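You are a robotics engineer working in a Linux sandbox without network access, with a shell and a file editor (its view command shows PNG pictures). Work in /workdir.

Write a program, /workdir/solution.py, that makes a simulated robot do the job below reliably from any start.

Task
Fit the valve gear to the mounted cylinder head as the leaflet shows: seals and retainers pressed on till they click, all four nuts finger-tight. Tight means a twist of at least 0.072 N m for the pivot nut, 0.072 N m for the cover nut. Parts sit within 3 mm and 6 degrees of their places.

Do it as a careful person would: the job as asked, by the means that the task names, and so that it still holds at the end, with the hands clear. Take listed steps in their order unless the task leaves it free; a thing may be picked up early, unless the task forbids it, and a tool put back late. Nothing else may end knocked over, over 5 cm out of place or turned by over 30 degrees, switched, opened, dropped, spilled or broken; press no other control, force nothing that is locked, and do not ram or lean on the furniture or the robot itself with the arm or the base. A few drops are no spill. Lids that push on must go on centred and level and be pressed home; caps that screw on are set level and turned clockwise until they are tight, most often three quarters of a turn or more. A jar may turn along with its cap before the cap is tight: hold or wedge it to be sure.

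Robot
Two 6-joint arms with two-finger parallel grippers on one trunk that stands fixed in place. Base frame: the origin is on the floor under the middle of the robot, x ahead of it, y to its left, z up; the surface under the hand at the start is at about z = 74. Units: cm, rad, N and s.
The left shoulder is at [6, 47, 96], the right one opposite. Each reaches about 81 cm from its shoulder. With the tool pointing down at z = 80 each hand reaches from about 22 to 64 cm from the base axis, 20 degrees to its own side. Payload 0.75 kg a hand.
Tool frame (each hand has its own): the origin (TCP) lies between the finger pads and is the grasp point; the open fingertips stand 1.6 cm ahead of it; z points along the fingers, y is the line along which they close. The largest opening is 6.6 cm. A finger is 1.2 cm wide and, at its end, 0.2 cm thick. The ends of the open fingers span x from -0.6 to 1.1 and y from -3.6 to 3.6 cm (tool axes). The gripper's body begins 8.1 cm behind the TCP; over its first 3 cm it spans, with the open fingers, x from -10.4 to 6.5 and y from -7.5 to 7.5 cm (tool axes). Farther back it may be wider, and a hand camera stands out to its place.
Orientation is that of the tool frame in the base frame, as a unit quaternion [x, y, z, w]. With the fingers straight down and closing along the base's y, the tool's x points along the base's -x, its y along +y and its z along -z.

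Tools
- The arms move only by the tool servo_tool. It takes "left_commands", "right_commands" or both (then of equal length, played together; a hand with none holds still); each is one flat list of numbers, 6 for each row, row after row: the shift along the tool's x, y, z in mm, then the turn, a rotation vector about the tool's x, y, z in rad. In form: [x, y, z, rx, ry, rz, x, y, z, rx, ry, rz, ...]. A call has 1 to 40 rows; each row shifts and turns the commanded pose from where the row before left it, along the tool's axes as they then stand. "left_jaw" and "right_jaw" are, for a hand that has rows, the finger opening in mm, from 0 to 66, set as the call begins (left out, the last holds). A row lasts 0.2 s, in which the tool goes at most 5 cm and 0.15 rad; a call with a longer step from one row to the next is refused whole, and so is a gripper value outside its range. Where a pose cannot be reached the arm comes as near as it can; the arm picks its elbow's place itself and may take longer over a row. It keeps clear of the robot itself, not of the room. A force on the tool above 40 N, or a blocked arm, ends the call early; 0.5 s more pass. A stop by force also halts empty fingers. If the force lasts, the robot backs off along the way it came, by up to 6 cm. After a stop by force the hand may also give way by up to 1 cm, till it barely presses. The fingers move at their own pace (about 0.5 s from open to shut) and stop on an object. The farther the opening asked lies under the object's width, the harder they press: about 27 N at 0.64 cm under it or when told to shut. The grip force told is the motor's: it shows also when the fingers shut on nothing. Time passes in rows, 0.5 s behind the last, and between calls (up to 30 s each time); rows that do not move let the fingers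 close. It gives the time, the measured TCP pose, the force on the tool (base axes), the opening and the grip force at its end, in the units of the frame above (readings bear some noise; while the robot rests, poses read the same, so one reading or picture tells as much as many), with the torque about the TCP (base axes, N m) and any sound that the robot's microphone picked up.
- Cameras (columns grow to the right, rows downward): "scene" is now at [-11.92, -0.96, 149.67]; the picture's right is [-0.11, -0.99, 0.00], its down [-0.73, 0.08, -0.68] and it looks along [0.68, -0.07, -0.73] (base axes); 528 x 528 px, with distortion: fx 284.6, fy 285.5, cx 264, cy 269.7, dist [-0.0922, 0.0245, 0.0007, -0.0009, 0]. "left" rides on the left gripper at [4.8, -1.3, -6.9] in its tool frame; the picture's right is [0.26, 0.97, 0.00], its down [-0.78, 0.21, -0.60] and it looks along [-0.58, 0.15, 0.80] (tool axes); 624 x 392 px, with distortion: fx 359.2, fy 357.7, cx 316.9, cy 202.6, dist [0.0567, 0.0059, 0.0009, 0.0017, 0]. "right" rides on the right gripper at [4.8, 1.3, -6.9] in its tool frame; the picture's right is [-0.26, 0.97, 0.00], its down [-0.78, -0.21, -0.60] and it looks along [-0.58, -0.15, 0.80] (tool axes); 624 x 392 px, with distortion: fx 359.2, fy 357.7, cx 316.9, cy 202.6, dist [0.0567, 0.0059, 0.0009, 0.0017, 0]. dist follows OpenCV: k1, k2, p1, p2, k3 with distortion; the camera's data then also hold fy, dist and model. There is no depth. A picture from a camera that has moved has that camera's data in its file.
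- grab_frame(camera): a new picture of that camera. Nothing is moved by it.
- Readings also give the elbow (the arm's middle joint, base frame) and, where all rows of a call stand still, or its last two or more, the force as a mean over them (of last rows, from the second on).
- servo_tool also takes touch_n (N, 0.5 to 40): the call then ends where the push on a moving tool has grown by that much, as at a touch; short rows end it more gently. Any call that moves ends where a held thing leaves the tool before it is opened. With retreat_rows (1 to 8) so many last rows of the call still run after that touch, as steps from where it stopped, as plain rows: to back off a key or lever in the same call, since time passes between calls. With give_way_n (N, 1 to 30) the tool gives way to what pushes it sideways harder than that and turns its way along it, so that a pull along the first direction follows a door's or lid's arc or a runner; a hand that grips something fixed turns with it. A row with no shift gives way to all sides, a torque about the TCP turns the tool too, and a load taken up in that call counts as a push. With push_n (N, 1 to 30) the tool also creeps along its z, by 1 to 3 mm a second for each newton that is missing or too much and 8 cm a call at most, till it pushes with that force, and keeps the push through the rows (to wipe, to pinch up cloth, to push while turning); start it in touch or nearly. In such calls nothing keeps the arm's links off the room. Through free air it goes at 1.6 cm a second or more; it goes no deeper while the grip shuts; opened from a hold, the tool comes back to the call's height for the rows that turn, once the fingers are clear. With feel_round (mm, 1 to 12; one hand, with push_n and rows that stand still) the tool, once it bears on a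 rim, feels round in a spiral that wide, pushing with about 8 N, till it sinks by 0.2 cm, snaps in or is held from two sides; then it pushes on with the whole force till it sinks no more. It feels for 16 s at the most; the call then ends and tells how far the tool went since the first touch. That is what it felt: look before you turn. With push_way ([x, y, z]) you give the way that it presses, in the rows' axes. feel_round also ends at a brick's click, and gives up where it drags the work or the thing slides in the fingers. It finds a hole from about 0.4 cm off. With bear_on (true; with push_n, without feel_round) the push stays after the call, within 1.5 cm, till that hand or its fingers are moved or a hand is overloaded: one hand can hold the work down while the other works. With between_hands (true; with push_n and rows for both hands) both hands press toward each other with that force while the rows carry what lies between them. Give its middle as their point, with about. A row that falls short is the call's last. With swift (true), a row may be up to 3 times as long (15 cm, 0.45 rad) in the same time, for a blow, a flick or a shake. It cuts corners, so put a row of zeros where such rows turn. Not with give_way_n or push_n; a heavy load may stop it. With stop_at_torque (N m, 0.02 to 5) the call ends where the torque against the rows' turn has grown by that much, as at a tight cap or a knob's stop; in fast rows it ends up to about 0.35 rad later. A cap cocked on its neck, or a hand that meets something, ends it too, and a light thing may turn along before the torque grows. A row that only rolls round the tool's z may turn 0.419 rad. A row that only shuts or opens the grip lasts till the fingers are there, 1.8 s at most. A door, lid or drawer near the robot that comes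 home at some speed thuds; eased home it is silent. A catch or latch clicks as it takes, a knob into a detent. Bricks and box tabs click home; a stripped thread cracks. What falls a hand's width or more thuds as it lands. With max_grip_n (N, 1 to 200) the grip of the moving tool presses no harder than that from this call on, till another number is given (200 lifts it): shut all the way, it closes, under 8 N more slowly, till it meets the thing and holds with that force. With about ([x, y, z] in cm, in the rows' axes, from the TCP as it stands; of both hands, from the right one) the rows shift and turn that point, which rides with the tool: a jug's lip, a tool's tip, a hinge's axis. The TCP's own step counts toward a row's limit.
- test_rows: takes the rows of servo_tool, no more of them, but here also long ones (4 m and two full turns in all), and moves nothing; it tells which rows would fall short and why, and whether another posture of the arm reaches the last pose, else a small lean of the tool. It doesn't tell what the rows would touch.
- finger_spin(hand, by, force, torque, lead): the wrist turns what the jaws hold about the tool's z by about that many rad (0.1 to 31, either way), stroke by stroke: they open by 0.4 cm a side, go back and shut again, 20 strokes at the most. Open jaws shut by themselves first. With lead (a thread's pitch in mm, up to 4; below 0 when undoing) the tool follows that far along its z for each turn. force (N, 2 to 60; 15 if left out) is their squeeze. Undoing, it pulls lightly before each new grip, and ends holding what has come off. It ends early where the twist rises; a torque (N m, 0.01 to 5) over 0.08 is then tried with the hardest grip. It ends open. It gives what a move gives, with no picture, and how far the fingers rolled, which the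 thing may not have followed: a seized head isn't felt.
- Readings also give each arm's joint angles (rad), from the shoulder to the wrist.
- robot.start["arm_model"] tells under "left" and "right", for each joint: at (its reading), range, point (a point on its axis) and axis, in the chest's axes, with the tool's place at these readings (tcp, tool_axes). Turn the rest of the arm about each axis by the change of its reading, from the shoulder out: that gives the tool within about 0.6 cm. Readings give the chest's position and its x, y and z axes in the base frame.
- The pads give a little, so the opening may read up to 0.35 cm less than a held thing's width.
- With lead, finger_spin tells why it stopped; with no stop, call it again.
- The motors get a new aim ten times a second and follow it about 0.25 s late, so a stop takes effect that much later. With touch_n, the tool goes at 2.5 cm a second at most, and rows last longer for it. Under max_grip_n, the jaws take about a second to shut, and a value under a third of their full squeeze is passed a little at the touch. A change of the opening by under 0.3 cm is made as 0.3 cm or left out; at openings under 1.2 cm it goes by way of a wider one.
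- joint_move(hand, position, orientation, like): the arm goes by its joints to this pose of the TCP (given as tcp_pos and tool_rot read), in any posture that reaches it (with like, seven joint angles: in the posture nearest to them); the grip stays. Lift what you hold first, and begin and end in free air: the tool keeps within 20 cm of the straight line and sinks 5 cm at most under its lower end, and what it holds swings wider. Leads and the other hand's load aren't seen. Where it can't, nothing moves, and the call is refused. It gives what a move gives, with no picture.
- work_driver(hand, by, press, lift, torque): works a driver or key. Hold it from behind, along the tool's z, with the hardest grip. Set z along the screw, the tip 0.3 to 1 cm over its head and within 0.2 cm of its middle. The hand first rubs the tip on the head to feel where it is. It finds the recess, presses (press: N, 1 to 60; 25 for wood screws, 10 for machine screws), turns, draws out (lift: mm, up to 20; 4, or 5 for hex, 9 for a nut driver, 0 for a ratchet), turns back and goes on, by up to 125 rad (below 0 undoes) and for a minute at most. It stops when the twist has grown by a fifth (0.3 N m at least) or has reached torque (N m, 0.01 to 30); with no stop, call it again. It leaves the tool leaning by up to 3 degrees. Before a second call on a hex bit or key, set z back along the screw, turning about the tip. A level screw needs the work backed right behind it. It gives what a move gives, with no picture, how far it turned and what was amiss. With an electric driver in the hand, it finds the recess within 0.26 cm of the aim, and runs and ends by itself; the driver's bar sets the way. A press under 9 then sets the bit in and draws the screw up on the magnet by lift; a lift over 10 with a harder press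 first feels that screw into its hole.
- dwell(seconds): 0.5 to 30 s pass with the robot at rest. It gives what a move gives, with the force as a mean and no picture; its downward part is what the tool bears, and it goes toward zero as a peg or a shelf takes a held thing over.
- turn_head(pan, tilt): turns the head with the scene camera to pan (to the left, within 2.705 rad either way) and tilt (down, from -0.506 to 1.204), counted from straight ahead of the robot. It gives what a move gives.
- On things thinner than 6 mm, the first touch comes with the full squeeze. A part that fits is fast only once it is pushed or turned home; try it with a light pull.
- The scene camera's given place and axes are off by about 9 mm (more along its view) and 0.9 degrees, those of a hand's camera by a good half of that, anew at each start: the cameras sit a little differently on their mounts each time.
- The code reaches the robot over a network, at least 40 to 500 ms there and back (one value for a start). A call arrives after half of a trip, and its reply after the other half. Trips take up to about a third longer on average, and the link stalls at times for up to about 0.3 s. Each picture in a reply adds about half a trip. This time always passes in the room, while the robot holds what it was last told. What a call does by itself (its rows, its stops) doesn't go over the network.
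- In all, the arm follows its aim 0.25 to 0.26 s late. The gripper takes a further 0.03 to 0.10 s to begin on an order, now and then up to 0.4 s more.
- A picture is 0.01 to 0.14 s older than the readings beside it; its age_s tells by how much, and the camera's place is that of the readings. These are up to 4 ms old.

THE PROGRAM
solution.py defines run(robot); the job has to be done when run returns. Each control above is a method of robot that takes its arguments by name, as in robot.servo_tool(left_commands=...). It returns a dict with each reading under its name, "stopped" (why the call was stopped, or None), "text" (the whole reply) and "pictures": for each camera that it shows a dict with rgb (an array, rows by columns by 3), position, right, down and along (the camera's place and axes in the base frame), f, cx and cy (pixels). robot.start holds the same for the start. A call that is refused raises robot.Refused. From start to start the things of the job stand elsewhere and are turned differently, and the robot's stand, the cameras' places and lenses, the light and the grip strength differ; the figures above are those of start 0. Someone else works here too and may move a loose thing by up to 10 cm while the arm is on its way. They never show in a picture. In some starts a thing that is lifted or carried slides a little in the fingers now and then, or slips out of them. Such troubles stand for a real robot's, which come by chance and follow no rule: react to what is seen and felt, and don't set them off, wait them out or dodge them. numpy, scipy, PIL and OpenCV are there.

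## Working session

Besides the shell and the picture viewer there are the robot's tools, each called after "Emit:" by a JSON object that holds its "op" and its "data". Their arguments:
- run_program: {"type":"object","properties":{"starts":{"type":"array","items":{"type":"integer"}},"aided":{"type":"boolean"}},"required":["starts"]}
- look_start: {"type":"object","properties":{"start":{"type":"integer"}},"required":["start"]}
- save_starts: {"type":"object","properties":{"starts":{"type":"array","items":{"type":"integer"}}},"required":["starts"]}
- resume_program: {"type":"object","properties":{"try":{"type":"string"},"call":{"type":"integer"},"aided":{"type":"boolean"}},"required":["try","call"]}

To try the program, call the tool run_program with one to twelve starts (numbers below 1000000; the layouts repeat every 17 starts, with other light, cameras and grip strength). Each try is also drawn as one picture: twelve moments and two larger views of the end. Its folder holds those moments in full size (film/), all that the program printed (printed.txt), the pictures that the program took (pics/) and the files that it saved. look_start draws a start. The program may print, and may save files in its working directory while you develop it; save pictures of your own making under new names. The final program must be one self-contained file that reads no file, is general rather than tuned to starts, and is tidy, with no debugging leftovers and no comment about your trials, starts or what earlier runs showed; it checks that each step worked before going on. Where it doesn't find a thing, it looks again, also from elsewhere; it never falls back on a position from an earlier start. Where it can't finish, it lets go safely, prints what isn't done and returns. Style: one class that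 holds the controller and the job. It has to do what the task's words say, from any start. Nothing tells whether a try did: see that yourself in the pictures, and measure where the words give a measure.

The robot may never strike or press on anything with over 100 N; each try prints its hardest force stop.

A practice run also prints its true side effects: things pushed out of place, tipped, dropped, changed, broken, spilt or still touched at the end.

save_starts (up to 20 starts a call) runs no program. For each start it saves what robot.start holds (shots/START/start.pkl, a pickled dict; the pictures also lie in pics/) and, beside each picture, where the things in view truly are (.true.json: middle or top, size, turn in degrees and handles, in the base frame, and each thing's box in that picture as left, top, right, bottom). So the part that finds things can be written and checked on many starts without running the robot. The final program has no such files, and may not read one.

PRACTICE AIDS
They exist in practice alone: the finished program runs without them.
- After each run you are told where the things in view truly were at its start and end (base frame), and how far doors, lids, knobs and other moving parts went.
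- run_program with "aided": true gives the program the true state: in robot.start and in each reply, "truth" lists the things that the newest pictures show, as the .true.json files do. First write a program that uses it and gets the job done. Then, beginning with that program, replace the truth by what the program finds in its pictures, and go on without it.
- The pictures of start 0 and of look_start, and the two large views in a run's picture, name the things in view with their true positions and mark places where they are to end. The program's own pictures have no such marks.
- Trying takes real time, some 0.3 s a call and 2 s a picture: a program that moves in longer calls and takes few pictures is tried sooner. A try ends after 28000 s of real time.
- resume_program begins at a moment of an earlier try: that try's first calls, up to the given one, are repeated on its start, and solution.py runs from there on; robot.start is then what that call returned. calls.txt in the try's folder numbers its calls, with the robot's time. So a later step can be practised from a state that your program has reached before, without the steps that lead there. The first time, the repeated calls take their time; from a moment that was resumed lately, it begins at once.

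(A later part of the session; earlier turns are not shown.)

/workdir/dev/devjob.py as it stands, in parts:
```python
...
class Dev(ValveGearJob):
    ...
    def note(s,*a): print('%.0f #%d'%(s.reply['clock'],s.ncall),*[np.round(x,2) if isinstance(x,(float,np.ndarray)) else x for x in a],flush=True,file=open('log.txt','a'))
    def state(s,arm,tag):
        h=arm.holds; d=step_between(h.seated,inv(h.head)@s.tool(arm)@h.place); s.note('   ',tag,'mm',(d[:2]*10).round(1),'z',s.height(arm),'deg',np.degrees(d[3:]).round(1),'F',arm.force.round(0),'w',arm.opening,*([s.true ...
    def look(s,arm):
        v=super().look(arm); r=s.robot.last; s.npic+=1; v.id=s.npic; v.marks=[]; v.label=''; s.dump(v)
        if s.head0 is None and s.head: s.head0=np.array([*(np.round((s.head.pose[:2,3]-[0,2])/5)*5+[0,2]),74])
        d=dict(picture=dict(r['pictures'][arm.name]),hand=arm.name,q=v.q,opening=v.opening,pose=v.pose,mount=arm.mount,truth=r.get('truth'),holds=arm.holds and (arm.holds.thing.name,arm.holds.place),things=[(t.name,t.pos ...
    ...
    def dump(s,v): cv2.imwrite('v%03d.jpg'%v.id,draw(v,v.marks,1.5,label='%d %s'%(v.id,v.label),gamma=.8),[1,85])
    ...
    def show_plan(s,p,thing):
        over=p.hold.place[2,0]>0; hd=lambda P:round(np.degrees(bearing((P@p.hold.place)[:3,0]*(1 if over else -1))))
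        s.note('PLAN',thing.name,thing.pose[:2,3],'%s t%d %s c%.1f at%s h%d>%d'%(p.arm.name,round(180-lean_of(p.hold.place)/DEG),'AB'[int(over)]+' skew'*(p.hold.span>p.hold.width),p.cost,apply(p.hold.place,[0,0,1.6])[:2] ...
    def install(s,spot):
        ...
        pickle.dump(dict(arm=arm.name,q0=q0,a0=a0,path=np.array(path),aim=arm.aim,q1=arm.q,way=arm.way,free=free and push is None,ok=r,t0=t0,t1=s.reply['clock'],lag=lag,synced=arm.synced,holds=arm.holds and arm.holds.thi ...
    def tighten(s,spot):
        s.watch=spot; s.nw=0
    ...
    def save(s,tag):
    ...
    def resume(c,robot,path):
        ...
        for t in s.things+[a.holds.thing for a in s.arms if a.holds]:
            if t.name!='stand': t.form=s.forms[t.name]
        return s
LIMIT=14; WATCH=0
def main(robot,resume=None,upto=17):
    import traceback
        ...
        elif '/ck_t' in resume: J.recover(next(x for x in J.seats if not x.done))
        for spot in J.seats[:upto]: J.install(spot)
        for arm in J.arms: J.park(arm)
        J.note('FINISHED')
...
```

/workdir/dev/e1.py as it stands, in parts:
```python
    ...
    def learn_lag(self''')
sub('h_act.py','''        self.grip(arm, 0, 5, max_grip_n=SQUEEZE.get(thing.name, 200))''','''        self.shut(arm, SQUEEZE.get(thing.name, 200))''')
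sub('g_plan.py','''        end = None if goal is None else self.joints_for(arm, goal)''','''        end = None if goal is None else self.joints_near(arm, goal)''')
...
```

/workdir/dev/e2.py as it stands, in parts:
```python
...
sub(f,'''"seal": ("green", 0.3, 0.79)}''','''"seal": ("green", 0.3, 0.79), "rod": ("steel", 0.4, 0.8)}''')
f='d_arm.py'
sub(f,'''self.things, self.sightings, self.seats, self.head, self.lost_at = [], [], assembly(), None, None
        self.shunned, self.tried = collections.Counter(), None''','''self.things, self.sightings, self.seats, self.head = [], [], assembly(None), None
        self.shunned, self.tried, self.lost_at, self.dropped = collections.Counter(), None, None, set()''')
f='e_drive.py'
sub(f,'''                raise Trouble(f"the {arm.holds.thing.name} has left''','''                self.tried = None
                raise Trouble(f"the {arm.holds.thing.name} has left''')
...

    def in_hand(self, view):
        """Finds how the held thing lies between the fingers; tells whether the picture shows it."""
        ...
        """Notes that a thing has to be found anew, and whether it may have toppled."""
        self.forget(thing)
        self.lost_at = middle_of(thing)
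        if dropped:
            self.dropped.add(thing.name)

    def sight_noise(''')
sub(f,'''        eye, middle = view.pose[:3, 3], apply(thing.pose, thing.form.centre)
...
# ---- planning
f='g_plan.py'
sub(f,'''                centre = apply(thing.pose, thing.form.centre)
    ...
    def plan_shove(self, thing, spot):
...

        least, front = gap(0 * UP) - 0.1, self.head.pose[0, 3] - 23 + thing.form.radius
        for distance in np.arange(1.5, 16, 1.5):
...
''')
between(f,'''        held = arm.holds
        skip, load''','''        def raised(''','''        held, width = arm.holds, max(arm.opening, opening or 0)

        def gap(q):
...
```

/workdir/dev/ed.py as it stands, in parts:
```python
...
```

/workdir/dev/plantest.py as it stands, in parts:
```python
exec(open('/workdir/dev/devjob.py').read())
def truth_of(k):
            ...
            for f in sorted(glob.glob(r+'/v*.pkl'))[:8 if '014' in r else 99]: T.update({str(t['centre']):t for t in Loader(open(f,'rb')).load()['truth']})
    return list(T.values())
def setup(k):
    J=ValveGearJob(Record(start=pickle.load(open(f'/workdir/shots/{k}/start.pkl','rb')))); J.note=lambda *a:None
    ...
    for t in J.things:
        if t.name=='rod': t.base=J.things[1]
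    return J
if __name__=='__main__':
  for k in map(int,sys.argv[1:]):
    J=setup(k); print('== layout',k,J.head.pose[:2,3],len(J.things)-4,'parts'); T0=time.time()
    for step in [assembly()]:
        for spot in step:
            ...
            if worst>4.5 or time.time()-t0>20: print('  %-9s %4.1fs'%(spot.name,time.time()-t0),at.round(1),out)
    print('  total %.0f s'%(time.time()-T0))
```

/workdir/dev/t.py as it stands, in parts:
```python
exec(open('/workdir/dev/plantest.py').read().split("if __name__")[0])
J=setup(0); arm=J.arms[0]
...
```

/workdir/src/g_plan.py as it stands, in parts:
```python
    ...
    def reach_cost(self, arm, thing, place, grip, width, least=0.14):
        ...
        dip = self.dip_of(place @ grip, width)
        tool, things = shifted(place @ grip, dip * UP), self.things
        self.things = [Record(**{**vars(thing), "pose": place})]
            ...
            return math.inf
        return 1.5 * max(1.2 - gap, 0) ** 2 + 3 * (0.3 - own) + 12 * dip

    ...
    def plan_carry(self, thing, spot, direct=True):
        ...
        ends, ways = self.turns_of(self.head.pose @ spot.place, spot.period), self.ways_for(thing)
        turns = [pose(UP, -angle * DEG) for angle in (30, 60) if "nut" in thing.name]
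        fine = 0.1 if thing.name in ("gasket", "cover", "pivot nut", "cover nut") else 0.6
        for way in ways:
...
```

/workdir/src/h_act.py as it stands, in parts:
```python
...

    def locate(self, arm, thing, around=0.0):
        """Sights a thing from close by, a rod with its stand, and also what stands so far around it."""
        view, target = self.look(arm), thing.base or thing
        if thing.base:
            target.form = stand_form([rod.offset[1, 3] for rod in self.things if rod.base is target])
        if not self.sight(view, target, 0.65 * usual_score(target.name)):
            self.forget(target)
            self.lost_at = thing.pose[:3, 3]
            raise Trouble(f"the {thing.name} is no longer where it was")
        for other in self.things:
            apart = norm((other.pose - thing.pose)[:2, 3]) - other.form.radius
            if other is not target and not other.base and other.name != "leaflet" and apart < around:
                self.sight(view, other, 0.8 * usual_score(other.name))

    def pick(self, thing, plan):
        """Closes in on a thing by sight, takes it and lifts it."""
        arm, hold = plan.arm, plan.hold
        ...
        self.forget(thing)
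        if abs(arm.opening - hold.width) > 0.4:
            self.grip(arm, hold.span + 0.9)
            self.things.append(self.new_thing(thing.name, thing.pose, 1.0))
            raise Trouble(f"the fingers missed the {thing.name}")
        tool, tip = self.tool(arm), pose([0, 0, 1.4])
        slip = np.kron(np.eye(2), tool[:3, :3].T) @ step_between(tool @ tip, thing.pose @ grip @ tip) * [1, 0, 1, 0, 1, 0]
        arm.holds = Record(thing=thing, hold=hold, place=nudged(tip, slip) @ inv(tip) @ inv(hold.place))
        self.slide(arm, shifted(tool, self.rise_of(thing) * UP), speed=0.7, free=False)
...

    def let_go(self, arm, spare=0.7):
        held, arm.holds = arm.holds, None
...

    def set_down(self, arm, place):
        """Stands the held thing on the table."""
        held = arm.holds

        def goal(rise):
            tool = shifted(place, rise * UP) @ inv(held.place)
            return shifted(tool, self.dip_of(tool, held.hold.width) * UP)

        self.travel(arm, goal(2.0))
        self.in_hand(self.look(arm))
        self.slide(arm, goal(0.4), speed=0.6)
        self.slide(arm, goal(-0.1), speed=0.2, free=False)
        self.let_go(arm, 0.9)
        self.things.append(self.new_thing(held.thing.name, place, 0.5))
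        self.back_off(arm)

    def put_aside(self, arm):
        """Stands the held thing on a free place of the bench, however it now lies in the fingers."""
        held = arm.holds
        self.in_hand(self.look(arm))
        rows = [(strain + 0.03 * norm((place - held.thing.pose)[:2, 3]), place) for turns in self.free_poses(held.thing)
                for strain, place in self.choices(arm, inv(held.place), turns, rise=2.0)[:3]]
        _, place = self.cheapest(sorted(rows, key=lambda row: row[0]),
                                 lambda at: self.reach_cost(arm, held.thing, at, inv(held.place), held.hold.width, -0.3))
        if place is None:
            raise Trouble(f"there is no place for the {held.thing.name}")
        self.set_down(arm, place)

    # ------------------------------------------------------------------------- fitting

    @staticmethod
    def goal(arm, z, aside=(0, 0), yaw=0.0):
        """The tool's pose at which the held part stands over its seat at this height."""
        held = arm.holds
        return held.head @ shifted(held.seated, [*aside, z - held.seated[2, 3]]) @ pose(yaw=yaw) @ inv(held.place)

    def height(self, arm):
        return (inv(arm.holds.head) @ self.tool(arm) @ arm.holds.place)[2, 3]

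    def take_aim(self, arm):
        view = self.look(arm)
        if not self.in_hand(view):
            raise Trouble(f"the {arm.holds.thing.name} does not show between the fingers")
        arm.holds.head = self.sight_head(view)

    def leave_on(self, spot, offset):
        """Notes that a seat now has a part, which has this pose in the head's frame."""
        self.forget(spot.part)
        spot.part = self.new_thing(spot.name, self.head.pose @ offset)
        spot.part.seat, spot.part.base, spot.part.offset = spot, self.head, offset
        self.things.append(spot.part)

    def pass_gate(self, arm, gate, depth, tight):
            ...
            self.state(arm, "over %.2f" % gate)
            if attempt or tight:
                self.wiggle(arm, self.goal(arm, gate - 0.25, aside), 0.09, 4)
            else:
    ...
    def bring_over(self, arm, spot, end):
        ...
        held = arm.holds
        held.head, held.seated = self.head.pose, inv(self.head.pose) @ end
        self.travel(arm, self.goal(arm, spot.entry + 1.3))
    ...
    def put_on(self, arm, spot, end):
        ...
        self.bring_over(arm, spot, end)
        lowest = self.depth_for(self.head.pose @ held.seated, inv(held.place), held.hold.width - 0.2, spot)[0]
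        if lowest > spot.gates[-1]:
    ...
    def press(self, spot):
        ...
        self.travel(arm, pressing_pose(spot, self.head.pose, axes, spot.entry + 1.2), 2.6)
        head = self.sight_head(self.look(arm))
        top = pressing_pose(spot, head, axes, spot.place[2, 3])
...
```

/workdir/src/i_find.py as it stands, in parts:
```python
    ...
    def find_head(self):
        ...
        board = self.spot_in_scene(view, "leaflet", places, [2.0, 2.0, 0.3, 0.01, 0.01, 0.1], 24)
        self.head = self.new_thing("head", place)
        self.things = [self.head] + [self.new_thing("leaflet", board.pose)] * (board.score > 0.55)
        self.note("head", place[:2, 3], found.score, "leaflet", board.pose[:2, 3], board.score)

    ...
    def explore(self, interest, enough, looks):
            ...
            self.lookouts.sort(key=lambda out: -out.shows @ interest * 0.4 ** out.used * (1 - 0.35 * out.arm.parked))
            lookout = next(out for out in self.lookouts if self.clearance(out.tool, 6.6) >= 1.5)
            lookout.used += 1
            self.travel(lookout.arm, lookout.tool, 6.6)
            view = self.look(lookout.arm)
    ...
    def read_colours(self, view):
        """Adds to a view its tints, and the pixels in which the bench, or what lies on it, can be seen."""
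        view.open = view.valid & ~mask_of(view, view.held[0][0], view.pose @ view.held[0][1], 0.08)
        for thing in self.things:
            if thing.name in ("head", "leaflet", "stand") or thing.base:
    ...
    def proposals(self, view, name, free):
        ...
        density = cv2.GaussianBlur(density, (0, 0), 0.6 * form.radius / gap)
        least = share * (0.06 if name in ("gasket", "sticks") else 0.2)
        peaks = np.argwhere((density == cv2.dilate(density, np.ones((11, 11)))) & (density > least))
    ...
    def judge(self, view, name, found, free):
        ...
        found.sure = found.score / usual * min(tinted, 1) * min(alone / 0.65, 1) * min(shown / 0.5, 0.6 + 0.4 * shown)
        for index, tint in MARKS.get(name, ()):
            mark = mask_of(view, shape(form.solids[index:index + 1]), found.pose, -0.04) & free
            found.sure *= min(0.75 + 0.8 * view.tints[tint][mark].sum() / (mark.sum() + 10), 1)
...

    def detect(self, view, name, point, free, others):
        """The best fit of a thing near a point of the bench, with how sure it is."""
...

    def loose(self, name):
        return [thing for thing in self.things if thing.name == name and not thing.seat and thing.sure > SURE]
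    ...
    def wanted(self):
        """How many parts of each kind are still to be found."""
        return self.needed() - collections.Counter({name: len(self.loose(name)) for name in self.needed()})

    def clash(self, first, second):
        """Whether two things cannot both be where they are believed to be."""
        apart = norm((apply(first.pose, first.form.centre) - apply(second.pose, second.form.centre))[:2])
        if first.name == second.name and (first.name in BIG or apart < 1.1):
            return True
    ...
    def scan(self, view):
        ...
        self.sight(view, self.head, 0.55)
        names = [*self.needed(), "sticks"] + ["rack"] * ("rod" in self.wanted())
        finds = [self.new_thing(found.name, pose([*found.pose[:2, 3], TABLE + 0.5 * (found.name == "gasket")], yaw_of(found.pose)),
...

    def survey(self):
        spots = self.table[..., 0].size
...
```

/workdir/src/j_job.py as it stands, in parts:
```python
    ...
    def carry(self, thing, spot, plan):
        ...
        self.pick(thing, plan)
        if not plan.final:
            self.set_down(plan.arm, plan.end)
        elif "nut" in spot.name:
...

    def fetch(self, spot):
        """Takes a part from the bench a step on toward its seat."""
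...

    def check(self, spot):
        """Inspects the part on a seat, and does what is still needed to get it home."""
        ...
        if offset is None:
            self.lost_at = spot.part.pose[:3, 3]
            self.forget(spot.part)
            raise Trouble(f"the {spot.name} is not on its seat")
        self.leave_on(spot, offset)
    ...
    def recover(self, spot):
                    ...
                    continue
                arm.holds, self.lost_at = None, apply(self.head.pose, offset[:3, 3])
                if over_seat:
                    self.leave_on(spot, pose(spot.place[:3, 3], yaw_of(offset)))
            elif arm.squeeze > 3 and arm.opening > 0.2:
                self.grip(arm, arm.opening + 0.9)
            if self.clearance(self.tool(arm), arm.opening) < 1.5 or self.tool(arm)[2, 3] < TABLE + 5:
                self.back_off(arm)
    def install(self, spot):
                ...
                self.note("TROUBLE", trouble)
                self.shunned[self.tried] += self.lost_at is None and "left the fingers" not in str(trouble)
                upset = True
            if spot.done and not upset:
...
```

```bash
cd /workdir; cp dev/old/src28/*.py src/; python3 dev/e1.py; python3 - <<'EOF'
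s=open('/workdir/dev/e2.py').read()
s=s.replace("f='d_arm.py'\n","f='e_drive.py'\n")
a=s.index("        least, front = gap(0 * UP)"); b=s.index("''')\nbetween(f,'''        held = arm.holds\n        skip, load")
s=s[:a]+'''        least, front, best = gap(0 * UP) - 0.1, self.head.pose[0, 3] - 23 + thing.form.radius, (math.inf, None)
        for distance in np.arange(1.5, 16, 1.5):
            ways = [way for way in ways if gap(distance * way) > least and middle_of(thing)[0] + distance * way[0] > front]
            for way in ways:
                if 1.5 * distance + 1 < best[0] and self.within_reach(thing, spot, shifted(thing.pose, distance * way)):
                    cost, push = self.plan_push(thing, pushers, way, min(distance + 0.5, 3.5))
                    self.note("  shove option", distance, round(bearing(way) / DEG), cost)
                    best = min(best, (cost + 1.5 * distance, push), key=lambda row: row[0])
                    ways = [other for other in ways if other is not way]
        return best[1]

'''+s[b:]
open('/workdir/dev/e2.py','w').write(s)
EOF
python3 dev/e2.py && cat > dev/e3.py <<'EOF'
import sys; sys.path.insert(0,'dev')
from ed import *
f='h_act.py'
between(f,'''    def locate(self''','''    def pick(''','''    def locate(self, arm, thing, around=0.0):
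        """Sights a thing from close by, a rod with its stand, and also what stands so far around it."""
        view, target = self.look(arm), thing.base or thing
        if thing.name in self.dropped and not thing.base and not thing.seat:
            self.confirm_stance(view, thing)
        in_view = sees(view, apply(target.pose, self.clouds[target.name][::7]), self.blockers(view, target)).mean() > 0.25
        if not self.sight(view, target, 0.65 * usual_score(target.name)) and in_view:
            self.lose(target, False)
            self.tried = None
            raise Trouble(f"the {thing.name} is no longer where it was")
        for other in self.things:
            apart = norm((other.pose - thing.pose)[:2, 3]) - other.form.radius
            if other is not target and not other.base and other.name != "leaflet" and apart < around:
                self.sight(view, other, 0.8 * usual_score(other.name))

''')
sub(f,'''        self.forget(thing)
        if abs(arm.opening - hold.width) > 0.4:
            self.grip(arm, hold.span + 0.9)
            self.things.append(self.new_thing(thing.name, thing.pose, 1.0))
            raise Trouble(f"the fingers missed the {thing.name}")
''','''        if abs(arm.opening - hold.width) > 0.4:
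            self.grip(arm, hold.span + 0.9)
            if not thing.seat:
                self.lose(thing, True)
            raise Trouble(f"the fingers missed the {thing.name}")
        self.forget(thing)
''')
between(f,'''    def in_hand(self''','''    def let_go(''','')
between(f,'''    def set_down(self''','''    # ------------------------------------------------------------------------- fitting''','''    def set_down(self, arm, place):
        """Stands the held thing on the table, a rod in its stand."""
        held = arm.holds
        if held.thing.name == "rod":
            hole = min(self.free_holes(), key=lambda hole: norm((hole.base.pose @ hole.place - place)[:2, 3]))
            return self.put_on(arm, hole, place)

        def goal(rise):
            tool = shifted(place, rise * UP) @ inv(held.place)
            return shifted(tool, self.dip_of(tool, held.hold.width) * UP)

        self.travel(arm, goal(2.0))
        self.look(arm)
        self.slide(arm, goal(0.4), speed=0.6)
        self.slide(arm, goal(-0.1), speed=0.2, free=False)
        self.let_go(arm, 0.9)
        self.things.append(self.new_thing(held.thing.name, place, 0.5))
        self.back_off(arm)

    def put_aside(self, arm):
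        """Leaves the held thing on a free place, as upright as the way it lies in the fingers allows."""
        self.look(arm)
        thing, grip, width = arm.holds.thing, inv(arm.holds.place), arm.holds.hold.width
        rows = [(strain + 0.03 * norm((place - thing.pose)[:2, 3]), place) for turns in self.free_poses(thing)
                for strain, place in self.choices(arm, grip, turns, rise=2.0)[:3]]
        _, place = self.cheapest(sorted(rows, key=lambda row: row[0])[:60],
                                 lambda at: self.reach_cost(arm, thing, at, grip, width, -0.3))
        if place is not None:
            return self.set_down(arm, place)
        _, tool = self.plan_release(arm, thing, grip, width, self.free_places(thing, 8))
        self.travel(arm, None if tool is None else shifted(tool, 2 * UP))
        self.slide(arm, tool, speed=0.4)
        self.let_go(arm, 1.2)
        thing.pose = tool @ inv(grip)
        self.lose(thing, True)
        self.slide(arm, shifted(tool, -2.5 * tool[:3, 2]), speed=0.5, free=False)
        self.back_off(arm)

    def shove(self, thing, push):
        """Pushes a part a little way over the bench and finds it again."""
        arm, was = push.arm, middle_of(thing)
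        if push.rod:
            self.pick(push.rod, push)
        self.travel(arm, shifted(push.place @ push.grip, 3.5 * UP), None if arm.holds else 3.5)
        self.locate(arm, thing, 3)
        grip = pose(0.25 * UP) @ inv(arm.holds.place) if arm.holds else push.grip
        start = shifted(push.place @ grip, (middle_of(thing) - was) * [1, 1, 0])
        self.slide(arm, shifted(start, 0.5 * UP), speed=0.5, opening=None if arm.holds else 0.0, pause=4)
        self.settle(arm, start, 0.12, 0.1, inv(grip)[:3, 3], free=False)
        self.slide(arm, shifted(start, push.shift), speed=0.3, free=False)
        end = shifted(start, push.shift - 0.6 * unit(push.shift))
        self.slide(arm, end, shifted(end, 3.5 * UP), speed=0.5, free=False, pause=2)
        thing.pose = shifted(thing.pose, push.shift - 0.8 * unit(push.shift))
        self.lose(thing, thing.name == "spring" or has_toppled(thing))
        self.seek(thing.name)

''')
sub(f,'''        return held.head @ shifted(''','''        return held.frame @ shifted(''')
sub(f,'''inv(arm.holds.head) @ self.tool''','''inv(arm.holds.frame) @ self.tool''')
sub(f,'''        if not self.in_hand(view):
            raise Trouble(f"the {arm.holds.thing.name} does not show between the fingers")
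        arm.holds.head = self.sight_head(view)
''','''        if not view.shows_load:
            raise Trouble(f"the {arm.holds.thing.name} does not show between the fingers")
        arm.holds.frame = self.pose_in(view, arm.holds.base)
''')
sub(f,'''pose in the head's frame."""
        self.forget(spot.part)
        spot.part = self.new_thing(spot.name, self.head.pose @ offset)
        spot.part.seat, spot.part.base, spot.part.offset = spot, self.head, offset
''','''pose in its base's frame."""
        self.forget(spot.part)
        spot.part = self.new_thing(spot.name, spot.base.pose @ offset)
        spot.part.seat, spot.part.base, spot.part.offset = spot if spot.base is self.head else None, spot.base, offset
''')
sub(f,'''        held.head, held.seated = self.head.pose, inv(self.head.pose) @ end''','''        held.base, held.frame, held.seated = spot.base, spot.base.pose, inv(spot.base.pose) @ end''')
sub(f,'''self.depth_for(self.head.pose @ held.seated''','''self.depth_for(spot.base.pose @ held.seated''')
s=open('src/'+f).read()
s=s.replace('self.sight_head(self.look(arm))','self.pose_in(self.look(arm), self.head)').replace('self.sight_head(view)','self.pose_in(view, self.head)')
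open('src/'+f,'w').write(s)
sub(f,'''            if attempt or tight:
                self.wiggle''','''            if arm.holds.thing.name == "gasket":
                self.wiggle(arm, self.goal(arm, gate - depth, aside), 0.17, 8)
            elif attempt or tight:
                self.wiggle''')
# ---- finding
f='i_find.py'
sub(f,'''        self.head = self.new_thing("head", place)
''','''        self.head = self.new_thing("head", place)
        self.seats = assembly(self.head)
''')
sub(f,'''if self.clearance(out.tool, 6.6) >= 1.5)
            lookout.used += 1
            self.travel(lookout.arm, lookout.tool, 6.6)''','''if self.room(out.arm, out.tool, 6.6) >= 1.5)
            lookout.used += 1
            self.travel(lookout.arm, lookout.tool, None if lookout.arm.holds else 6.6)''')
sub(f,'''        view.open = view.valid & ~mask_of(view, view.held[0][0], view.pose @ view.held[0][1], 0.08)
''','''        view.open = view.valid & ~np.any([mask_of(view, form, view.pose @ place, 0.08) for form, place in view.held], 0)
''')
sub(f,'''name in ("gasket", "sticks") else 0.2)''','''name in ("gasket", "sticks", "rod") else 0.2)''')
sub(f,'''        for index, tint in MARKS.get(name, ()):
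''','''        for index, tint in MARKS.get(name, ()) * (lean_of(found.pose) < 1):
''')
between(f,'''    def detect(self''','''    def loose(''','''    def detect(self, view, name, stance, point, free, others):
        """The best fit of a thing that lies in this stance near a point of the bench, with how sure it is."""
        form, height = self.forms[name], apply(stance, self.forms[name].centre)[2]
        period = PERIOD[name] if abs(stance[2, 2]) > 0.99 else 2 * math.pi
        places = [pose(point, yaw) @ stance for yaw in np.arange(0, period or 0.1, min(15 * DEG, 1.0 / form.radius))]
        reach = (0.4 + 0.5 * form.radius) * view.f / norm(point - view.pose[:3, 3])
        spread = np.maximum(self.new_thing(name, stance, 1.0).spread, [0, 0, 0.25, 0.015, 0.015, 0])
        best = Record(name=name, sure=0.0)
        for start in sweep(view, form, places, reach, others, keep=2 + len(places) // 6):
            middle = on_plane(view, project(view, apply(start, form.centre)), TABLE + height)
            guess = pose(middle - height * UP, yaw_of(start @ inv(stance))) @ stance
            found = fit(view, form, guess, spread, others, reach=5, tries=12)
            found.rest = pose([*apply(found.pose, form.centre)[:2], TABLE], yaw_of(found.pose @ inv(stance))) @ stance
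            best = max(best, self.judge(view, name, found, free), key=lambda f: f.sure)
        return best

    def detect_all(self, view, names):
        """The things of these kinds that a view shows on the bench."""
        self.read_colours(view)
        hull = cv2.convexHull(np.argwhere(~swell(~(view.tints["bench"] & view.open), 4))[:, ::-1].astype(np.int32))
        if hull is None:
            return []
        free = view.open & (cv2.fillConvexPoly(np.zeros(view.open.shape, np.uint8), hull, 1) > 0)
        others, finds = [(self.head.form, self.head.pose)], []
        for group in (BIG, SMALL):
            rivals = [self.detect(view, name, stance, point, free, others) for name in group if name in names
                      for stance in stances_of(name, self.forms[name], name in self.dropped)
                      for point in self.proposals(view, name, free)]
            for found in sorted(rivals, key=lambda f: -f.sure - 0.1 * (f.name in ("plate", "rocker"))):
                if found.sure > 0.55 and (found.mask & free).sum() > 0.6 * found.mask.sum():
                    free = free & ~swell(found.mask, 2)
                    others.append((self.forms[found.name], found.pose))
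                    finds.append(found)
        return finds

    def confirm_stance(self, view, thing):
        """Makes sure from close by that a part that may have toppled lies the way it was thought to."""
        self.read_colours(view)
        point, others = middle_of(thing) * [1, 1, 0] + TABLE * UP, self.blockers(view, thing)
        finds = [self.detect(view, thing.name, stance, point, view.open, others) for stance in stances_of(thing.name, thing.form, True)]
        self.note("   stances", thing.name, np.array([f.sure for f in finds]), lean_of(thing.pose) / DEG)
        finds = [found for found in finds if found.sure > 0.55]
        for found in finds:
            found.same = norm(found.rest[2, :3] - thing.pose[2, :3]) < 0.2
        best = max(finds, key=lambda found: found.sure + 0.04 * found.same, default=None)
        if best and not best.same:
            self.forget(thing)
            self.things.append(self.new_thing(thing.name, best.rest, 0.5, max(best.sure, thing.sure)))
            raise Trouble(f"the {thing.name} lies another way up than it seemed from afar")

    def strays(self):
        """The things that lie on the bench by themselves."""
        return [thing for thing in self.things if thing.name in LOOKS and not thing.seat and not thing.base]

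''')
sub(f,'''        return self.needed() - collections.Counter({name: len(self.loose(name)) for name in self.needed()})
''','''        held = collections.Counter(arm.holds.thing.name for arm in self.arms if arm.holds)
        return self.needed() - held - collections.Counter({name: len(self.loose(name)) for name in self.needed()})
''')
sub(f,'''        apart = norm((apply(first.pose, first.form.centre) - apply(second.pose, second.form.centre))[:2])
''','''        apart = norm((middle_of(first) - middle_of(second))[:2])
''')
between(f,'''        names = [*self.needed(), "sticks"]''','''    def survey(''','''        names, rods = [*self.needed(), "sticks"], self.wanted()["rod"]
        if rods and not any(thing.name == "stand" for thing in self.things):
            names, self.forms["rack"] = names + ["rack"], stand_form((2, -2)[:rods])
        finds = [self.new_thing(found.name, found.rest, 0.7, found.sure) for found in self.detect_all(view, names)]
        self.note("   finds", [(t.name, round(t.sure, 2), round(lean_of(t.pose) / DEG)) for t in finds])
        for thing in self.strays():
            points = apply(thing.pose, thing.form.corners)
            plain = sees(view, points, self.blockers(view, thing), 0.3).all() and norm(points[0] - view.pose[:3, 3]) < 38
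            if plain and not any(new.name == thing.name and norm(middle_of(new) - middle_of(thing)) < 1.2 for new in finds):
                thing.sure *= 0.7
                if thing.sure < 0.5:
                    self.forget(thing)
        for new in finds:
            rivals = [thing for thing in self.strays() if self.clash(new, thing)]
            if all(new.sure > rival.sure for rival in rivals):
                for rival in rivals:
                    self.forget(rival)
                self.things.append(self.new_thing("stand", new.pose, 0.7) if new.name == "rack" and new.sure > SURE else new)
        self.find_rods(view)

    def find_rods(self, view):
        """Notes the rods that a view shows in the stand."""
        for hole in self.free_holes():
            place = hole.base.pose @ hole.place
            found = fit(view, self.forms["rod"], place, [0.2, 0.2, 0.2, 0.02, 0.02, 0.001], [(self.forms["stand"], hole.base.pose)])
            if self.wanted()["rod"]:
                self.note("   rod in stand", found.score, found.length)
                if found.score > 0.5 and found.length > 12:
                    self.leave_on(hole, hole.place)

''')
sub(f,'''            self.lost_at = None
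            self.explore(interest, lambda _: not self.wanted(), 6)
        self.explore(np.ones(len(spots)), lambda _: self.loose(name), 16)
        if not self.loose(name):
''','''            self.lost_at = None
            self.explore(interest, lambda _: not self.wanted(), 6)
        self.explore(np.ones(len(spots)), lambda _: self.loose(name), 14)
        if not self.loose(name):
            self.dropped.add(name)
''')
f='j_job.py'
sub(f,'''        if not plan.final:
''','''        if plan.end is None:
            self.put_aside(plan.arm)
        elif not plan.final:
''')
between(f,'''    def fetch(self''','''    def check(''','''    def free_up(self, thing, spot):
        """Pushes a part over the bench till a hand can take it; tells whether there was a way to."""
        name, pushes = thing.name, 0
        while pushes < 8 and not self.within_reach(thing, spot, thing.pose):
            push = self.plan_shove(thing, spot)
            if push is None:
                break
            self.note("SHOVE", name, thing.pose[:2, 3], push.shift, push.arm.name, "rod" if push.load else "fingers", 180 - lean_of(push.grip) / DEG, push.grip[2, 0] > 0)
            self.shove(thing, push)
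            thing, pushes = min(self.loose(name), key=lambda other: norm(middle_of(other) - middle_of(thing))), pushes + 1
        for arm in self.arms:
            if arm.holds:
                self.put_aside(arm)
        return pushes > 0

    def look_ahead(self):
        """While a rod is still free to push with, brings the small parts for the later steps within reach."""
        self.tried = "look ahead"
        for name in ("rocker", "pivot nut", "cover nut") * (self.shunned[self.tried] < 3):
            for thing in self.loose(name):
                if thing in self.things:
                    self.free_up(thing, [spot for spot in self.seats if spot.name == name][-1])

    def fetch(self, spot):
        """Takes a part from the bench a step on toward its seat."""
        self.seek(spot.name)
        if spot.name == "rod":
            self.look_ahead()
        things = sorted(self.loose(spot.name), key=lambda thing: -thing.sure)[:self.needed()[spot.name]]
        for thing in sorted(things, key=lambda thing: -thing.pose[1, 3] * spot.place[1, 3]):
            plan = self.plan_carry(thing, spot)
            if plan:
                return self.carry(thing, spot, plan)
        if not any(self.free_up(thing, spot) for thing in things):
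            raise Trouble(f"no hand can take the {spot.name}")

''')
sub(f,'''            self.lost_at = spot.part.pose[:3, 3]
            self.forget(spot.part)
''','''            self.lose(spot.part, True)
''')
sub(f,'''                arm.holds, self.lost_at = None, apply(self.head.pose, offset[:3, 3])
''','''                arm.holds, held.thing.pose = None, self.head.pose @ offset
                self.lose(held.thing, True)
''')
sub(f,'''                self.shunned[self.tried] += self.lost_at is None and "left the fingers" not in str(trouble)
''','''                self.shunned[self.tried] += 1
''')
EOF
python3 dev/e3.py; python3 - <<'EOF'
s=open('/workdir/dev/devjob.py').read()
s=s.replace("inv(h.head)@s.tool","inv(h.frame)@s.tool")
s=s.replace("""    def look(s,arm):
        v=super().look(arm); r=s.robot.last; s.npic+=1; v.id=s.npic; v.marks=[]; v.label=''; s.dump(v)
""","""    def tag(s,v):
        if not hasattr(v,'id'): s.npic+=1; v.id=s.npic; v.marks=[]; v.label=''; s.dump(v)
    def in_hand(s,v): s.tag(v); return super().in_hand(v)
    def look(s,arm):
        v=super().look(arm); r=s.robot.last; s.tag(v)
""")
s=s.replace("'' if p.final else 'STAGE %s'%p.end[:2,3])","'' if p.final else 'RIGHT' if p.end is None else 'STAGE %s'%p.end[:2,3])")
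s=s.replace("""            if t.name!='stand': t.form=s.forms[t.name]
""","""            if t.name!='stand': t.form=s.forms[t.name]
        vars(s).setdefault('dropped',set())
        for x in s.seats: x.base=s.head
""")
open('/workdir/dev/devjob.py','w').write(s)
s=open('/workdir/dev/plantest.py').read()
s=s.replace("""        if t.name=='rod': t.base=J.things[1]
""","""        if t.name=='rod': t.base=J.things[1]; t.offset=inv(t.base.pose)@t.pose
    J.seats=assembly(J.head)
""").replace("for step in [assembly()]:","for step in [J.seats]:")
open('/workdir/dev/plantest.py','w').write(s)
EOF
cat > dev/shovetest.py <<'EOF'
exec(open('/workdir/dev/plantest.py').read().split("if __name__")[0])
for k in map(int,sys.argv[1:]):
    J=setup(k); print('== layout',k,J.head.pose[:2,3]); T0=time.time()
    for name in dict.fromkeys(s.name for s in J.seats):
        spot=[s for s in J.seats if s.name==name][-1]
        if name in('rod','gasket'): continue
        for thing in J.loose(name):
            for leg in range(7):
                if J.within_reach(thing,spot,thing.pose): break
                t0=time.time(); opts=[]; J.note=lambda *a:opts.append('%.1f/%d/%.1f'%a[1:]); all_=J.things
                gone=[s.name for s in J.seats[:min(J.seats.index(spot),7)] if s.name!=name]; J.things=[t for t in all_ if t.name not in gone]
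                p=J.plan_shove(thing,spot); J.things=all_
                print('  ',name,(thing.pose-J.head.pose)[:2,3].round(1),'%.0fs'%(time.time()-t0),opts[:6],p and (p.arm.name,'rod' if p.load else 'fingers',round(180-lean_of(p.grip)/DEG),'AB'[int(p.grip[2,0]>0)],p.shift[:2].round(1)),flush=True)
                if p is None: break
                thing.pose=shifted(thing.pose,p.shift-.8*unit(p.shift))
    print('  total %.0f s'%(time.time()-T0),flush=True)
EOF
export OMP_NUM_THREADS=1; (timeout 570 python3 dev/shovetest.py 1 4 7 8 5 > /tmp/p1.txt 2>&1 &  timeout 570 python3 dev/shovetest.py 14 15 13 > /tmp/p2.txt 2>&1; wait); cat /tmp/p1.txt /tmp/p2.txt | cut -c1-230
```

```text
== layout 1 [50. 22.]
   rocker [11.1 -1.1] 8s ['4.5/112/2.5'] ('left', 'rod', 20, 'B', array([-1.6,  4. ]))
   rocker [9.8 2.1] 16s ['1.5/45/inf', '1.5/68/2.5', '1.5/90/2.5', '1.5/112/2.4'] ('left', 'rod', 10, 'B', array([-1.1,  2.6]))
   rocker [9. 4.] 33s ['1.5/0/inf', '1.5/23/inf', '1.5/45/inf', '1.5/68/inf', '1.5/90/2.5', '1.5/-45/inf'] ('left', 'rod', 10, 'B', array([0. , 2.8]))
  total 113 s
== layout 4 [50.  7.]
   retainer [11.4 -2.2] 87s ['4.5/90/3.6', '6.0/68/4.0', '6.0/-90/3.3'] ('left', 'rod', 40, 'B', array([0. , 4.3]))
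   retainer [11.4  1.3] 53s ['1.5/45/2.6', '1.5/68/2.7', '1.5/90/2.7'] ('left', 'rod', 30, 'B', array([2., 2.]))
   rocker [ -5.6 -14. ] 108s ['1.5/90/inf', '1.5/-113/inf', '3.0/0/inf', '3.0/23/inf', '3.0/-45/inf', '3.0/-23/inf'] None
   rocker [ -5.7 -14.1] 114s ['1.5/90/inf', '1.5/-113/inf', '3.0/0/inf', '3.0/180/inf', '3.0/-45/inf', '3.0/-23/inf'] None
  total 401 s
== layout 14 [ 50. -18.]
   seal [12.2 15. ] 42s ['1.5/112/5.2', '1.5/158/4.6', '3.0/135/5.3'] ('right', 'rod', 45, 'B', array([-2.6,  1.1]))
   rocker [-0.8 -8.6] 63s ['3.0/-135/inf', '3.0/-113/inf', '3.0/-90/inf', '4.5/-158/inf', '4.5/-67/inf', '4.5/-45/inf'] ('right', 'fingers', 30, 'B', array([-4.3,  0. ]))
   rocker [-4.3 -8.6] 54s ['3.0/180/1.6', '3.0/-158/inf', '3.0/-135/inf', '3.0/-113/inf', '3.0/-90/inf', '3.0/-67/inf'] ('right', 'fingers', 30, 'B', array([-4.3,  0. ]))
   pivot nut [7.9 3.9] 167s ['7.5/-23/inf', '9.0/-67/inf', '9.0/-45/inf', '12.0/-90/2.8'] ('right', 'rod', 20, 'B', array([-0. , -4.3]))
   pivot nut [7.9 0.4] 174s ['6.0/-67/inf', '6.0/-45/inf', '6.0/-23/inf', '9.0/-90/2.8'] ('right', 'rod', 15, 'B', array([-0. , -4.3]))
```

```bash
cd /workdir; cat > dev/e4.py <<'EOF'
import sys; sys.path.insert(0,'dev')
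from ed import *
f='g_plan.py'
between(f,'''        tool, things = shifted(place @ grip, dip * UP), self.things''','''        return 1.5 * max(1.2 - gap''','''        tool, things, gap = shifted(place @ grip, dip * UP), self.things, 1.5
        for up in (0, 1.2):
            gap = self.clearance(shifted(tool, up * UP), width + 0.9, thing, limit=gap)
            if gap < least or dip > 0.4:
                return math.inf
        self.things = [Record(**{**vars(thing), "pose": place})]
        own = self.clearance(tool, width + 0.7, limit=0.3)
        self.things = things
        if own < least - 0.02 or self.stand_off(arm, tool, thing) is None:
            return math.inf
''')
sub(f,'''        turns = [pose(UP, -angle * DEG) for angle in (30, 60) if "nut" in thing.name]
''','''        if not self.takers(thing, ways, 1):
            return None
        turns = [pose(UP, -angle * DEG) for angle in (30, 60) if "nut" in thing.name]
''')
EOF
python3 dev/e4.py; grep -n "def reach_cost" -A18 src/g_plan.py | head -24
python3 - <<'EOF'
s=open('/workdir/dev/plantest.py').read()
s=s.replace("    return list(T.values())\n","""    out=[]
    for t in T.values():
        if not any(o['name']==t['name'] and norm(np.subtract(o['centre'],t['centre']))<1 for o in out): out.append(t)
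    return out
""")
open('/workdir/dev/plantest.py','w').write(s)
s=open('/workdir/dev/devjob.py').read()
s=s.replace("LIMIT=14; WATCH=0\n","LIMIT=14; WATCH=0; TASK=None\n")
s=s.replace("        for spot in J.seats[:upto]: J.install(spot)\n","        if TASK: J.save('S'); TASK(J)\n        for spot in J.seats[:upto]: J.install(spot)\n")
s+='''
def guarded(J,f,spot,n=4):
    for _ in range(n):
        try: return f()
        except Trouble as t: J.note('TROUBLE',t); J.recover(spot)
def task_shove(J):
    for name in dict.fromkeys(s.name for s in J.seats):
        spot=[s for s in J.seats if s.name==name][-1]
        if name in('rod','gasket'): continue
        def f():
            J.seek(name)
            for thing in J.loose(name):
                if thing in J.things and (name in('rocker','pivot nut','cover nut') or not J.plan_carry(thing,spot)): J.free_up(thing,spot)
        guarded(J,f,spot)
'''
s=s.replace("    def tighten(s,spot):","""    def shove(s,thing,push):
        s.note('  before',s.true_near(thing.name,thing.pose)); super().shove(thing,push); s.note('  after',s.true_near(thing.name,thing.pose),'expected',(thing.pose-s.head.pose)[:2,3])
    def tighten(s,spot):""")
open('/workdir/dev/devjob.py','w').write(s)
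EOF
dev/go.sh "" 0; sed -i 's/^def run/TASK=task_shove\ndef run/' solution.py; cat solution.py
```

```text
83:    def reach_cost(self, arm, thing, place, grip, width, least=0.14):
84-        """The cost of taking or leaving a thing at this place, with the tool at the pose grip in its frame."""
85-        dip = self.dip_of(place @ grip, width)
86-        tool, things, gap = shifted(place @ grip, dip * UP), self.things, 1.5
87-        for up in (0, 1.2):
88-            gap = self.clearance(shifted(tool, up * UP), width + 0.9, thing, limit=gap)
89-            if gap < least or dip > 0.4:
90-                return math.inf
91-        self.things = [Record(**{**vars(thing), "pose": place})]
92-        own = self.clearance(tool, width + 0.7, limit=0.3)
93-        self.things = things
94-        if own < least - 0.02 or self.stand_off(arm, tool, thing) is None:
95-            return math.inf
96-        return 1.5 * max(1.2 - gap, 0) ** 2 + 3 * (0.3 - own) + 12 * dip
97-
98-    def depth_for(self, place, grip, width, spot, thing=None):
99-        """How low the hand can take a part toward its seat, and the hand's least clearance on the way."""
100-        lowest, least, z, step = math.inf, 0.6, spot.entry + 1, 0.6
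101-        while step > 0.1 and lowest > spot.leave:
import os; os.environ['OMP_NUM_THREADS']=os.environ['OPENBLAS_NUM_THREADS']='1'
exec(open('/workdir/dev/devjob.py').read())
cv2.setNumThreads(1)
TASK=task_shove
def run(robot): main(robot,'',0)
```

Emit:
{"op": "run_program", "data": {"starts": [1,4,14,5], "aided": true}}

```text
start 1: the program ran to its end; ended at 468 s after 142 calls; force stops 0; side effects: none; picture: runs/029_start1/film.png
truly, at the start (base frame, cm): valve spring middle [51.9, 42.9, 75.5], turned -59.0 degrees; push rod middle [40.5, 46.0, 79.8], turned -90.0 degrees; rocker arm middle [61.1, 20.9, 74.5], turned -22.0 degrees; valve spring middle [56.6, 32.2, 75.5], turned -82.0 degrees; push rod middle [40.5, 42.0, 79.8], turned -90.0 degrees; rocker arm middle [43.0, 12.3, 74.5], turned 61.0 degrees; guide plate middle [41.6, -10.4, 74.8], turned 54.0 degrees; cork gasket middle [53.8, 4.4, 74.6], turned -90.0 degrees; rocker cover middle [58.9, 55.0, 77.5], turned 114.0 degrees; stem seal middle [38.2, 30.5, 74.4], turned -51.0 degrees; stem seal middle [43.6, 51.2, 74.4], turned -107.0 degrees; spring retainer middle [37.3, 23.1, 74.4], turned -61.0 degrees; spring retainer middle [33.8, 0.2, 74.4], turned -149.0 degrees; pivot nut middle [53.1, 36.5, 74.6], turned -144.0 degrees; pivot nut middle [31.6, 50.8, 74.6], turned -122.0 degrees; cover nut middle [36.6, 5.5, 74.5], turned 160.0 degrees
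truly, at the end (base frame, cm): valve spring middle [51.9, 42.9, 75.5], turned -59.0 degrees; push rod middle [40.4, 45.9, 79.8], turned -79.0 degrees; push rod middle [40.5, 42.0, 79.8], turned -90.0 degrees; rocker arm middle [43.0, 12.3, 74.5], turned 61.0 degrees; guide plate middle [41.6, -10.4, 74.8], turned 54.0 degrees; cork gasket middle [53.8, 4.4, 74.6], turned -90.0 degrees; rocker cover middle [58.9, 55.0, 77.5], turned 114.0 degrees; spring retainer middle [37.3, 23.1, 74.4], turned -61.0 degrees; spring retainer middle [33.8, 0.2, 74.4], turned -149.0 degrees; black banded socket middle [31.3, -41.7, 75.5], turned -90.0 degrees; green banded socket middle [31.3, -36.1, 75.5], turned -90.0 degrees; white banded socket middle [36.7, -44.5, 75.5], turned -90.0 degrees; yellow banded socket middle [36.7, -38.9, 75.5], turned -90.0 degrees; orange banded socket middle [31.3, -30.5, 75.5], turned -90.0 degrees; pink banded socket middle [36.7, -33.3, 75.5], turned -90.0 degrees; call-out tray middle [54.5, -42.0, 75.4], turned -90.0 degrees

start 4: the program ran to its end; ended at 405 s after 125 calls; force stops 3, the hardest at 49 N; side effects: none; picture: runs/029_start4/film.png
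truly, at the start (base frame, cm): valve spring middle [31.4, 24.4, 75.5], turned 92.0 degrees; push rod middle [40.5, 31.0, 79.8], turned -90.0 degrees; rocker arm middle [28.6, 1.9, 74.5], turned 4.0 degrees; valve spring middle [47.2, 16.1, 75.5], turned -112.0 degrees; push rod middle [40.5, 27.0, 79.8], turned -90.0 degrees; rocker arm middle [44.4, -7.0, 74.5], turned -13.0 degrees; guide plate middle [39.8, 0.5, 74.8], turned -10.0 degrees; cork gasket middle [56.0, -9.4, 74.6], turned -88.0 degrees; rocker cover middle [57.7, 36.1, 77.5], turned -26.0 degrees; stem seal middle [39.3, -23.4, 74.4], turned -28.0 degrees; spring retainer middle [38.6, 14.7, 74.4], turned -39.0 degrees; pivot nut middle [61.2, 17.7, 74.6], turned 8.0 degrees; pivot nut middle [38.1, 22.3, 74.6], turned -36.0 degrees; cover nut middle [48.0, -27.9, 74.5], turned 170.0 degrees; cover nut middle [37.6, -17.5, 74.5], turned -139.0 degrees; bronze bush middle [38.5, 50.0, 74.6], turned -90.0 degrees
truly, at the end (base frame, cm): valve spring middle [31.4, 24.4, 75.5], turned 92.0 degrees; push rod middle [40.5, 31.0, 79.8], turned -90.0 degrees; rocker arm middle [28.6, 1.9, 74.5], turned 4.0 degrees; valve spring middle [47.2, 16.1, 75.5], turned -112.0 degrees; push rod middle [40.6, 26.9, 79.8], turned -84.0 degrees; rocker arm middle [44.4, -7.0, 74.5], turned -13.0 degrees; guide plate middle [39.8, 0.5, 74.8], turned -10.0 degrees; cork gasket middle [56.0, -9.4, 74.6], turned -88.0 degrees; rocker cover middle [57.7, 36.1, 77.5], turned -26.0 degrees; stem seal middle [32.3, 28.9, 74.4], turned 76.0 degrees; stem seal middle [39.3, -23.4, 74.4], turned -28.0 degrees; spring retainer middle [38.6, 14.7, 74.4], turned -39.0 degrees; cover nut middle [37.6, -17.5, 74.5], turned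 -139.0 degrees; orange banded socket middle [31.3, -45.5, 75.5], turned -90.0 degrees; green banded socket middle [31.3, -51.1, 75.5], turned -90.0 degrees; pink banded socket middle [36.7, -48.3, 75.5], turned -90.0 degrees

start 14: the program ran to its end; ended at 705 s after 199 calls; force stops 0; side effects: none; picture: runs/029_start14/film.png
truly, at the start (base frame, cm): valve spring middle [29.4, 8.1, 75.5], turned 132.0 degrees; push rod middle [40.5, 6.0, 79.8], turned -90.0 degrees; rocker arm middle [34.2, -20.8, 74.5], turned -120.0 degrees; valve spring middle [48.1, -7.9, 75.5], turned 53.0 degrees; push rod middle [40.5, 2.0, 79.8], turned -90.0 degrees; rocker arm middle [49.2, -26.6, 74.5], turned -96.0 degrees; guide plate middle [34.9, -31.8, 74.8], turned -104.0 degrees; cork gasket middle [56.3, -41.3, 74.6], turned -87.0 degrees; rocker cover middle [55.0, 6.9, 77.5], turned 168.0 degrees; stem seal middle [35.2, -1.4, 74.4], turned -1.0 degrees; stem seal middle [62.2, -3.0, 74.4], turned 153.0 degrees; spring retainer middle [35.5, -8.0, 74.4], turned 168.0 degrees; spring retainer middle [32.8, -40.9, 74.4], turned 66.0 degrees; pivot nut middle [41.8, -21.9, 74.6], turned -177.0 degrees; cover nut middle [59.0, -28.9, 74.5], turned 122.0 degrees; cover nut middle [58.7, -6.9, 74.5], turned -1.0 degrees
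truly, at the end (base frame, cm): valve spring middle [29.4, 8.1, 75.5], turned 132.0 degrees; push rod middle [40.5, 6.0, 79.8], turned -90.0 degrees; rocker arm middle [34.2, -20.8, 74.5], turned -120.0 degrees; valve spring middle [48.1, -7.9, 75.5], turned 53.0 degrees; push rod middle [40.3, 1.9, 79.8], turned -57.0 degrees; rocker arm middle [42.6, -26.2, 74.5], turned -91.0 degrees; guide plate middle [34.9, -31.8, 74.8], turned -104.0 degrees; cork gasket middle [56.3, -41.3, 74.6], turned -87.0 degrees; rocker cover middle [55.0, 6.9, 77.5], turned 168.0 degrees; stem seal middle [35.2, -1.4, 74.4], turned -1.0 degrees; stem seal middle [62.2, -3.0, 74.4], turned 153.0 degrees; spring retainer middle [35.5, -8.0, 74.4], turned 168.0 degrees; spring retainer middle [32.8, -40.9, 74.4], turned 66.0 degrees; pivot nut middle [41.8, -21.9, 74.6], turned -177.0 degrees; cover nut middle [57.7, -4.1, 74.5], turned -15.0 degrees; steel plate middle [37.5, 48.5, 74.9], turned -90.0 degrees

start 5: the program ran to its end; ended at 415 s after 84 calls; force stops 0; side effects: none; picture: runs/029_start5/film.png
truly, at the start (base frame, cm): valve spring middle [36.0, -7.3, 75.5], turned -175.0 degrees; push rod middle [35.5, 16.0, 79.8], turned -90.0 degrees; rocker arm middle [30.0, -2.5, 74.5], turned -83.0 degrees; valve spring middle [33.2, -17.7, 75.5], turned -102.0 degrees; push rod middle [35.5, 12.0, 79.8], turned -90.0 degrees; rocker arm middle [38.0, -39.2, 74.5], turned 59.0 degrees; guide plate middle [34.8, -25.9, 74.8], turned 20.0 degrees; cork gasket middle [54.2, -30.1, 74.6], turned -79.0 degrees; rocker cover middle [51.0, 21.9, 77.5], turned 98.0 degrees; stem seal middle [55.9, -17.9, 74.4], turned 151.0 degrees; stem seal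 middle [42.0, 3.8, 74.4], turned 114.0 degrees; spring retainer middle [42.5, -17.4, 74.4], turned 98.0 degrees; spring retainer middle [40.8, 10.6, 74.4], turned 61.0 degrees; pivot nut middle [37.6, -0.5, 74.6], turned -116.0 degrees; pivot nut middle [47.7, 1.5, 74.6], turned -92.0 degrees; bronze bush middle [33.5, 35.0, 74.6], turned -90.0 degrees
truly, at the end (base frame, cm): valve spring middle [36.0, -7.3, 75.5], turned -175.0 degrees; push rod middle [35.5, 16.0, 79.8], turned -90.0 degrees; rocker arm middle [30.0, -2.5, 74.5], turned -83.0 degrees; valve spring middle [33.2, -17.7, 75.5], turned -102.0 degrees; push rod middle [35.5, 12.0, 79.8], turned -90.0 degrees; rocker arm middle [38.0, -39.2, 74.5], turned 59.0 degrees; guide plate middle [34.8, -25.9, 74.8], turned 20.0 degrees; cork gasket middle [54.2, -30.1, 74.6], turned -79.0 degrees; rocker cover middle [48.6, 13.0, 77.5], turned 104.0 degrees; stem seal middle [42.0, 3.8, 74.4], turned 114.0 degrees; spring retainer middle [42.5, -17.4, 74.4], turned 98.0 degrees; spring retainer middle [40.8, 10.6, 74.4], turned 61.0 degrees; pivot nut middle [37.6, -0.5, 74.6], turned -116.0 degrees; pivot nut middle [47.7, 1.5, 74.6], turned -92.0 degrees; cover nut middle [30.4, -8.6, 74.5], turned -5.0 degrees; cover nut middle [30.8, 7.8, 74.5], turned 26.0 degrees
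```

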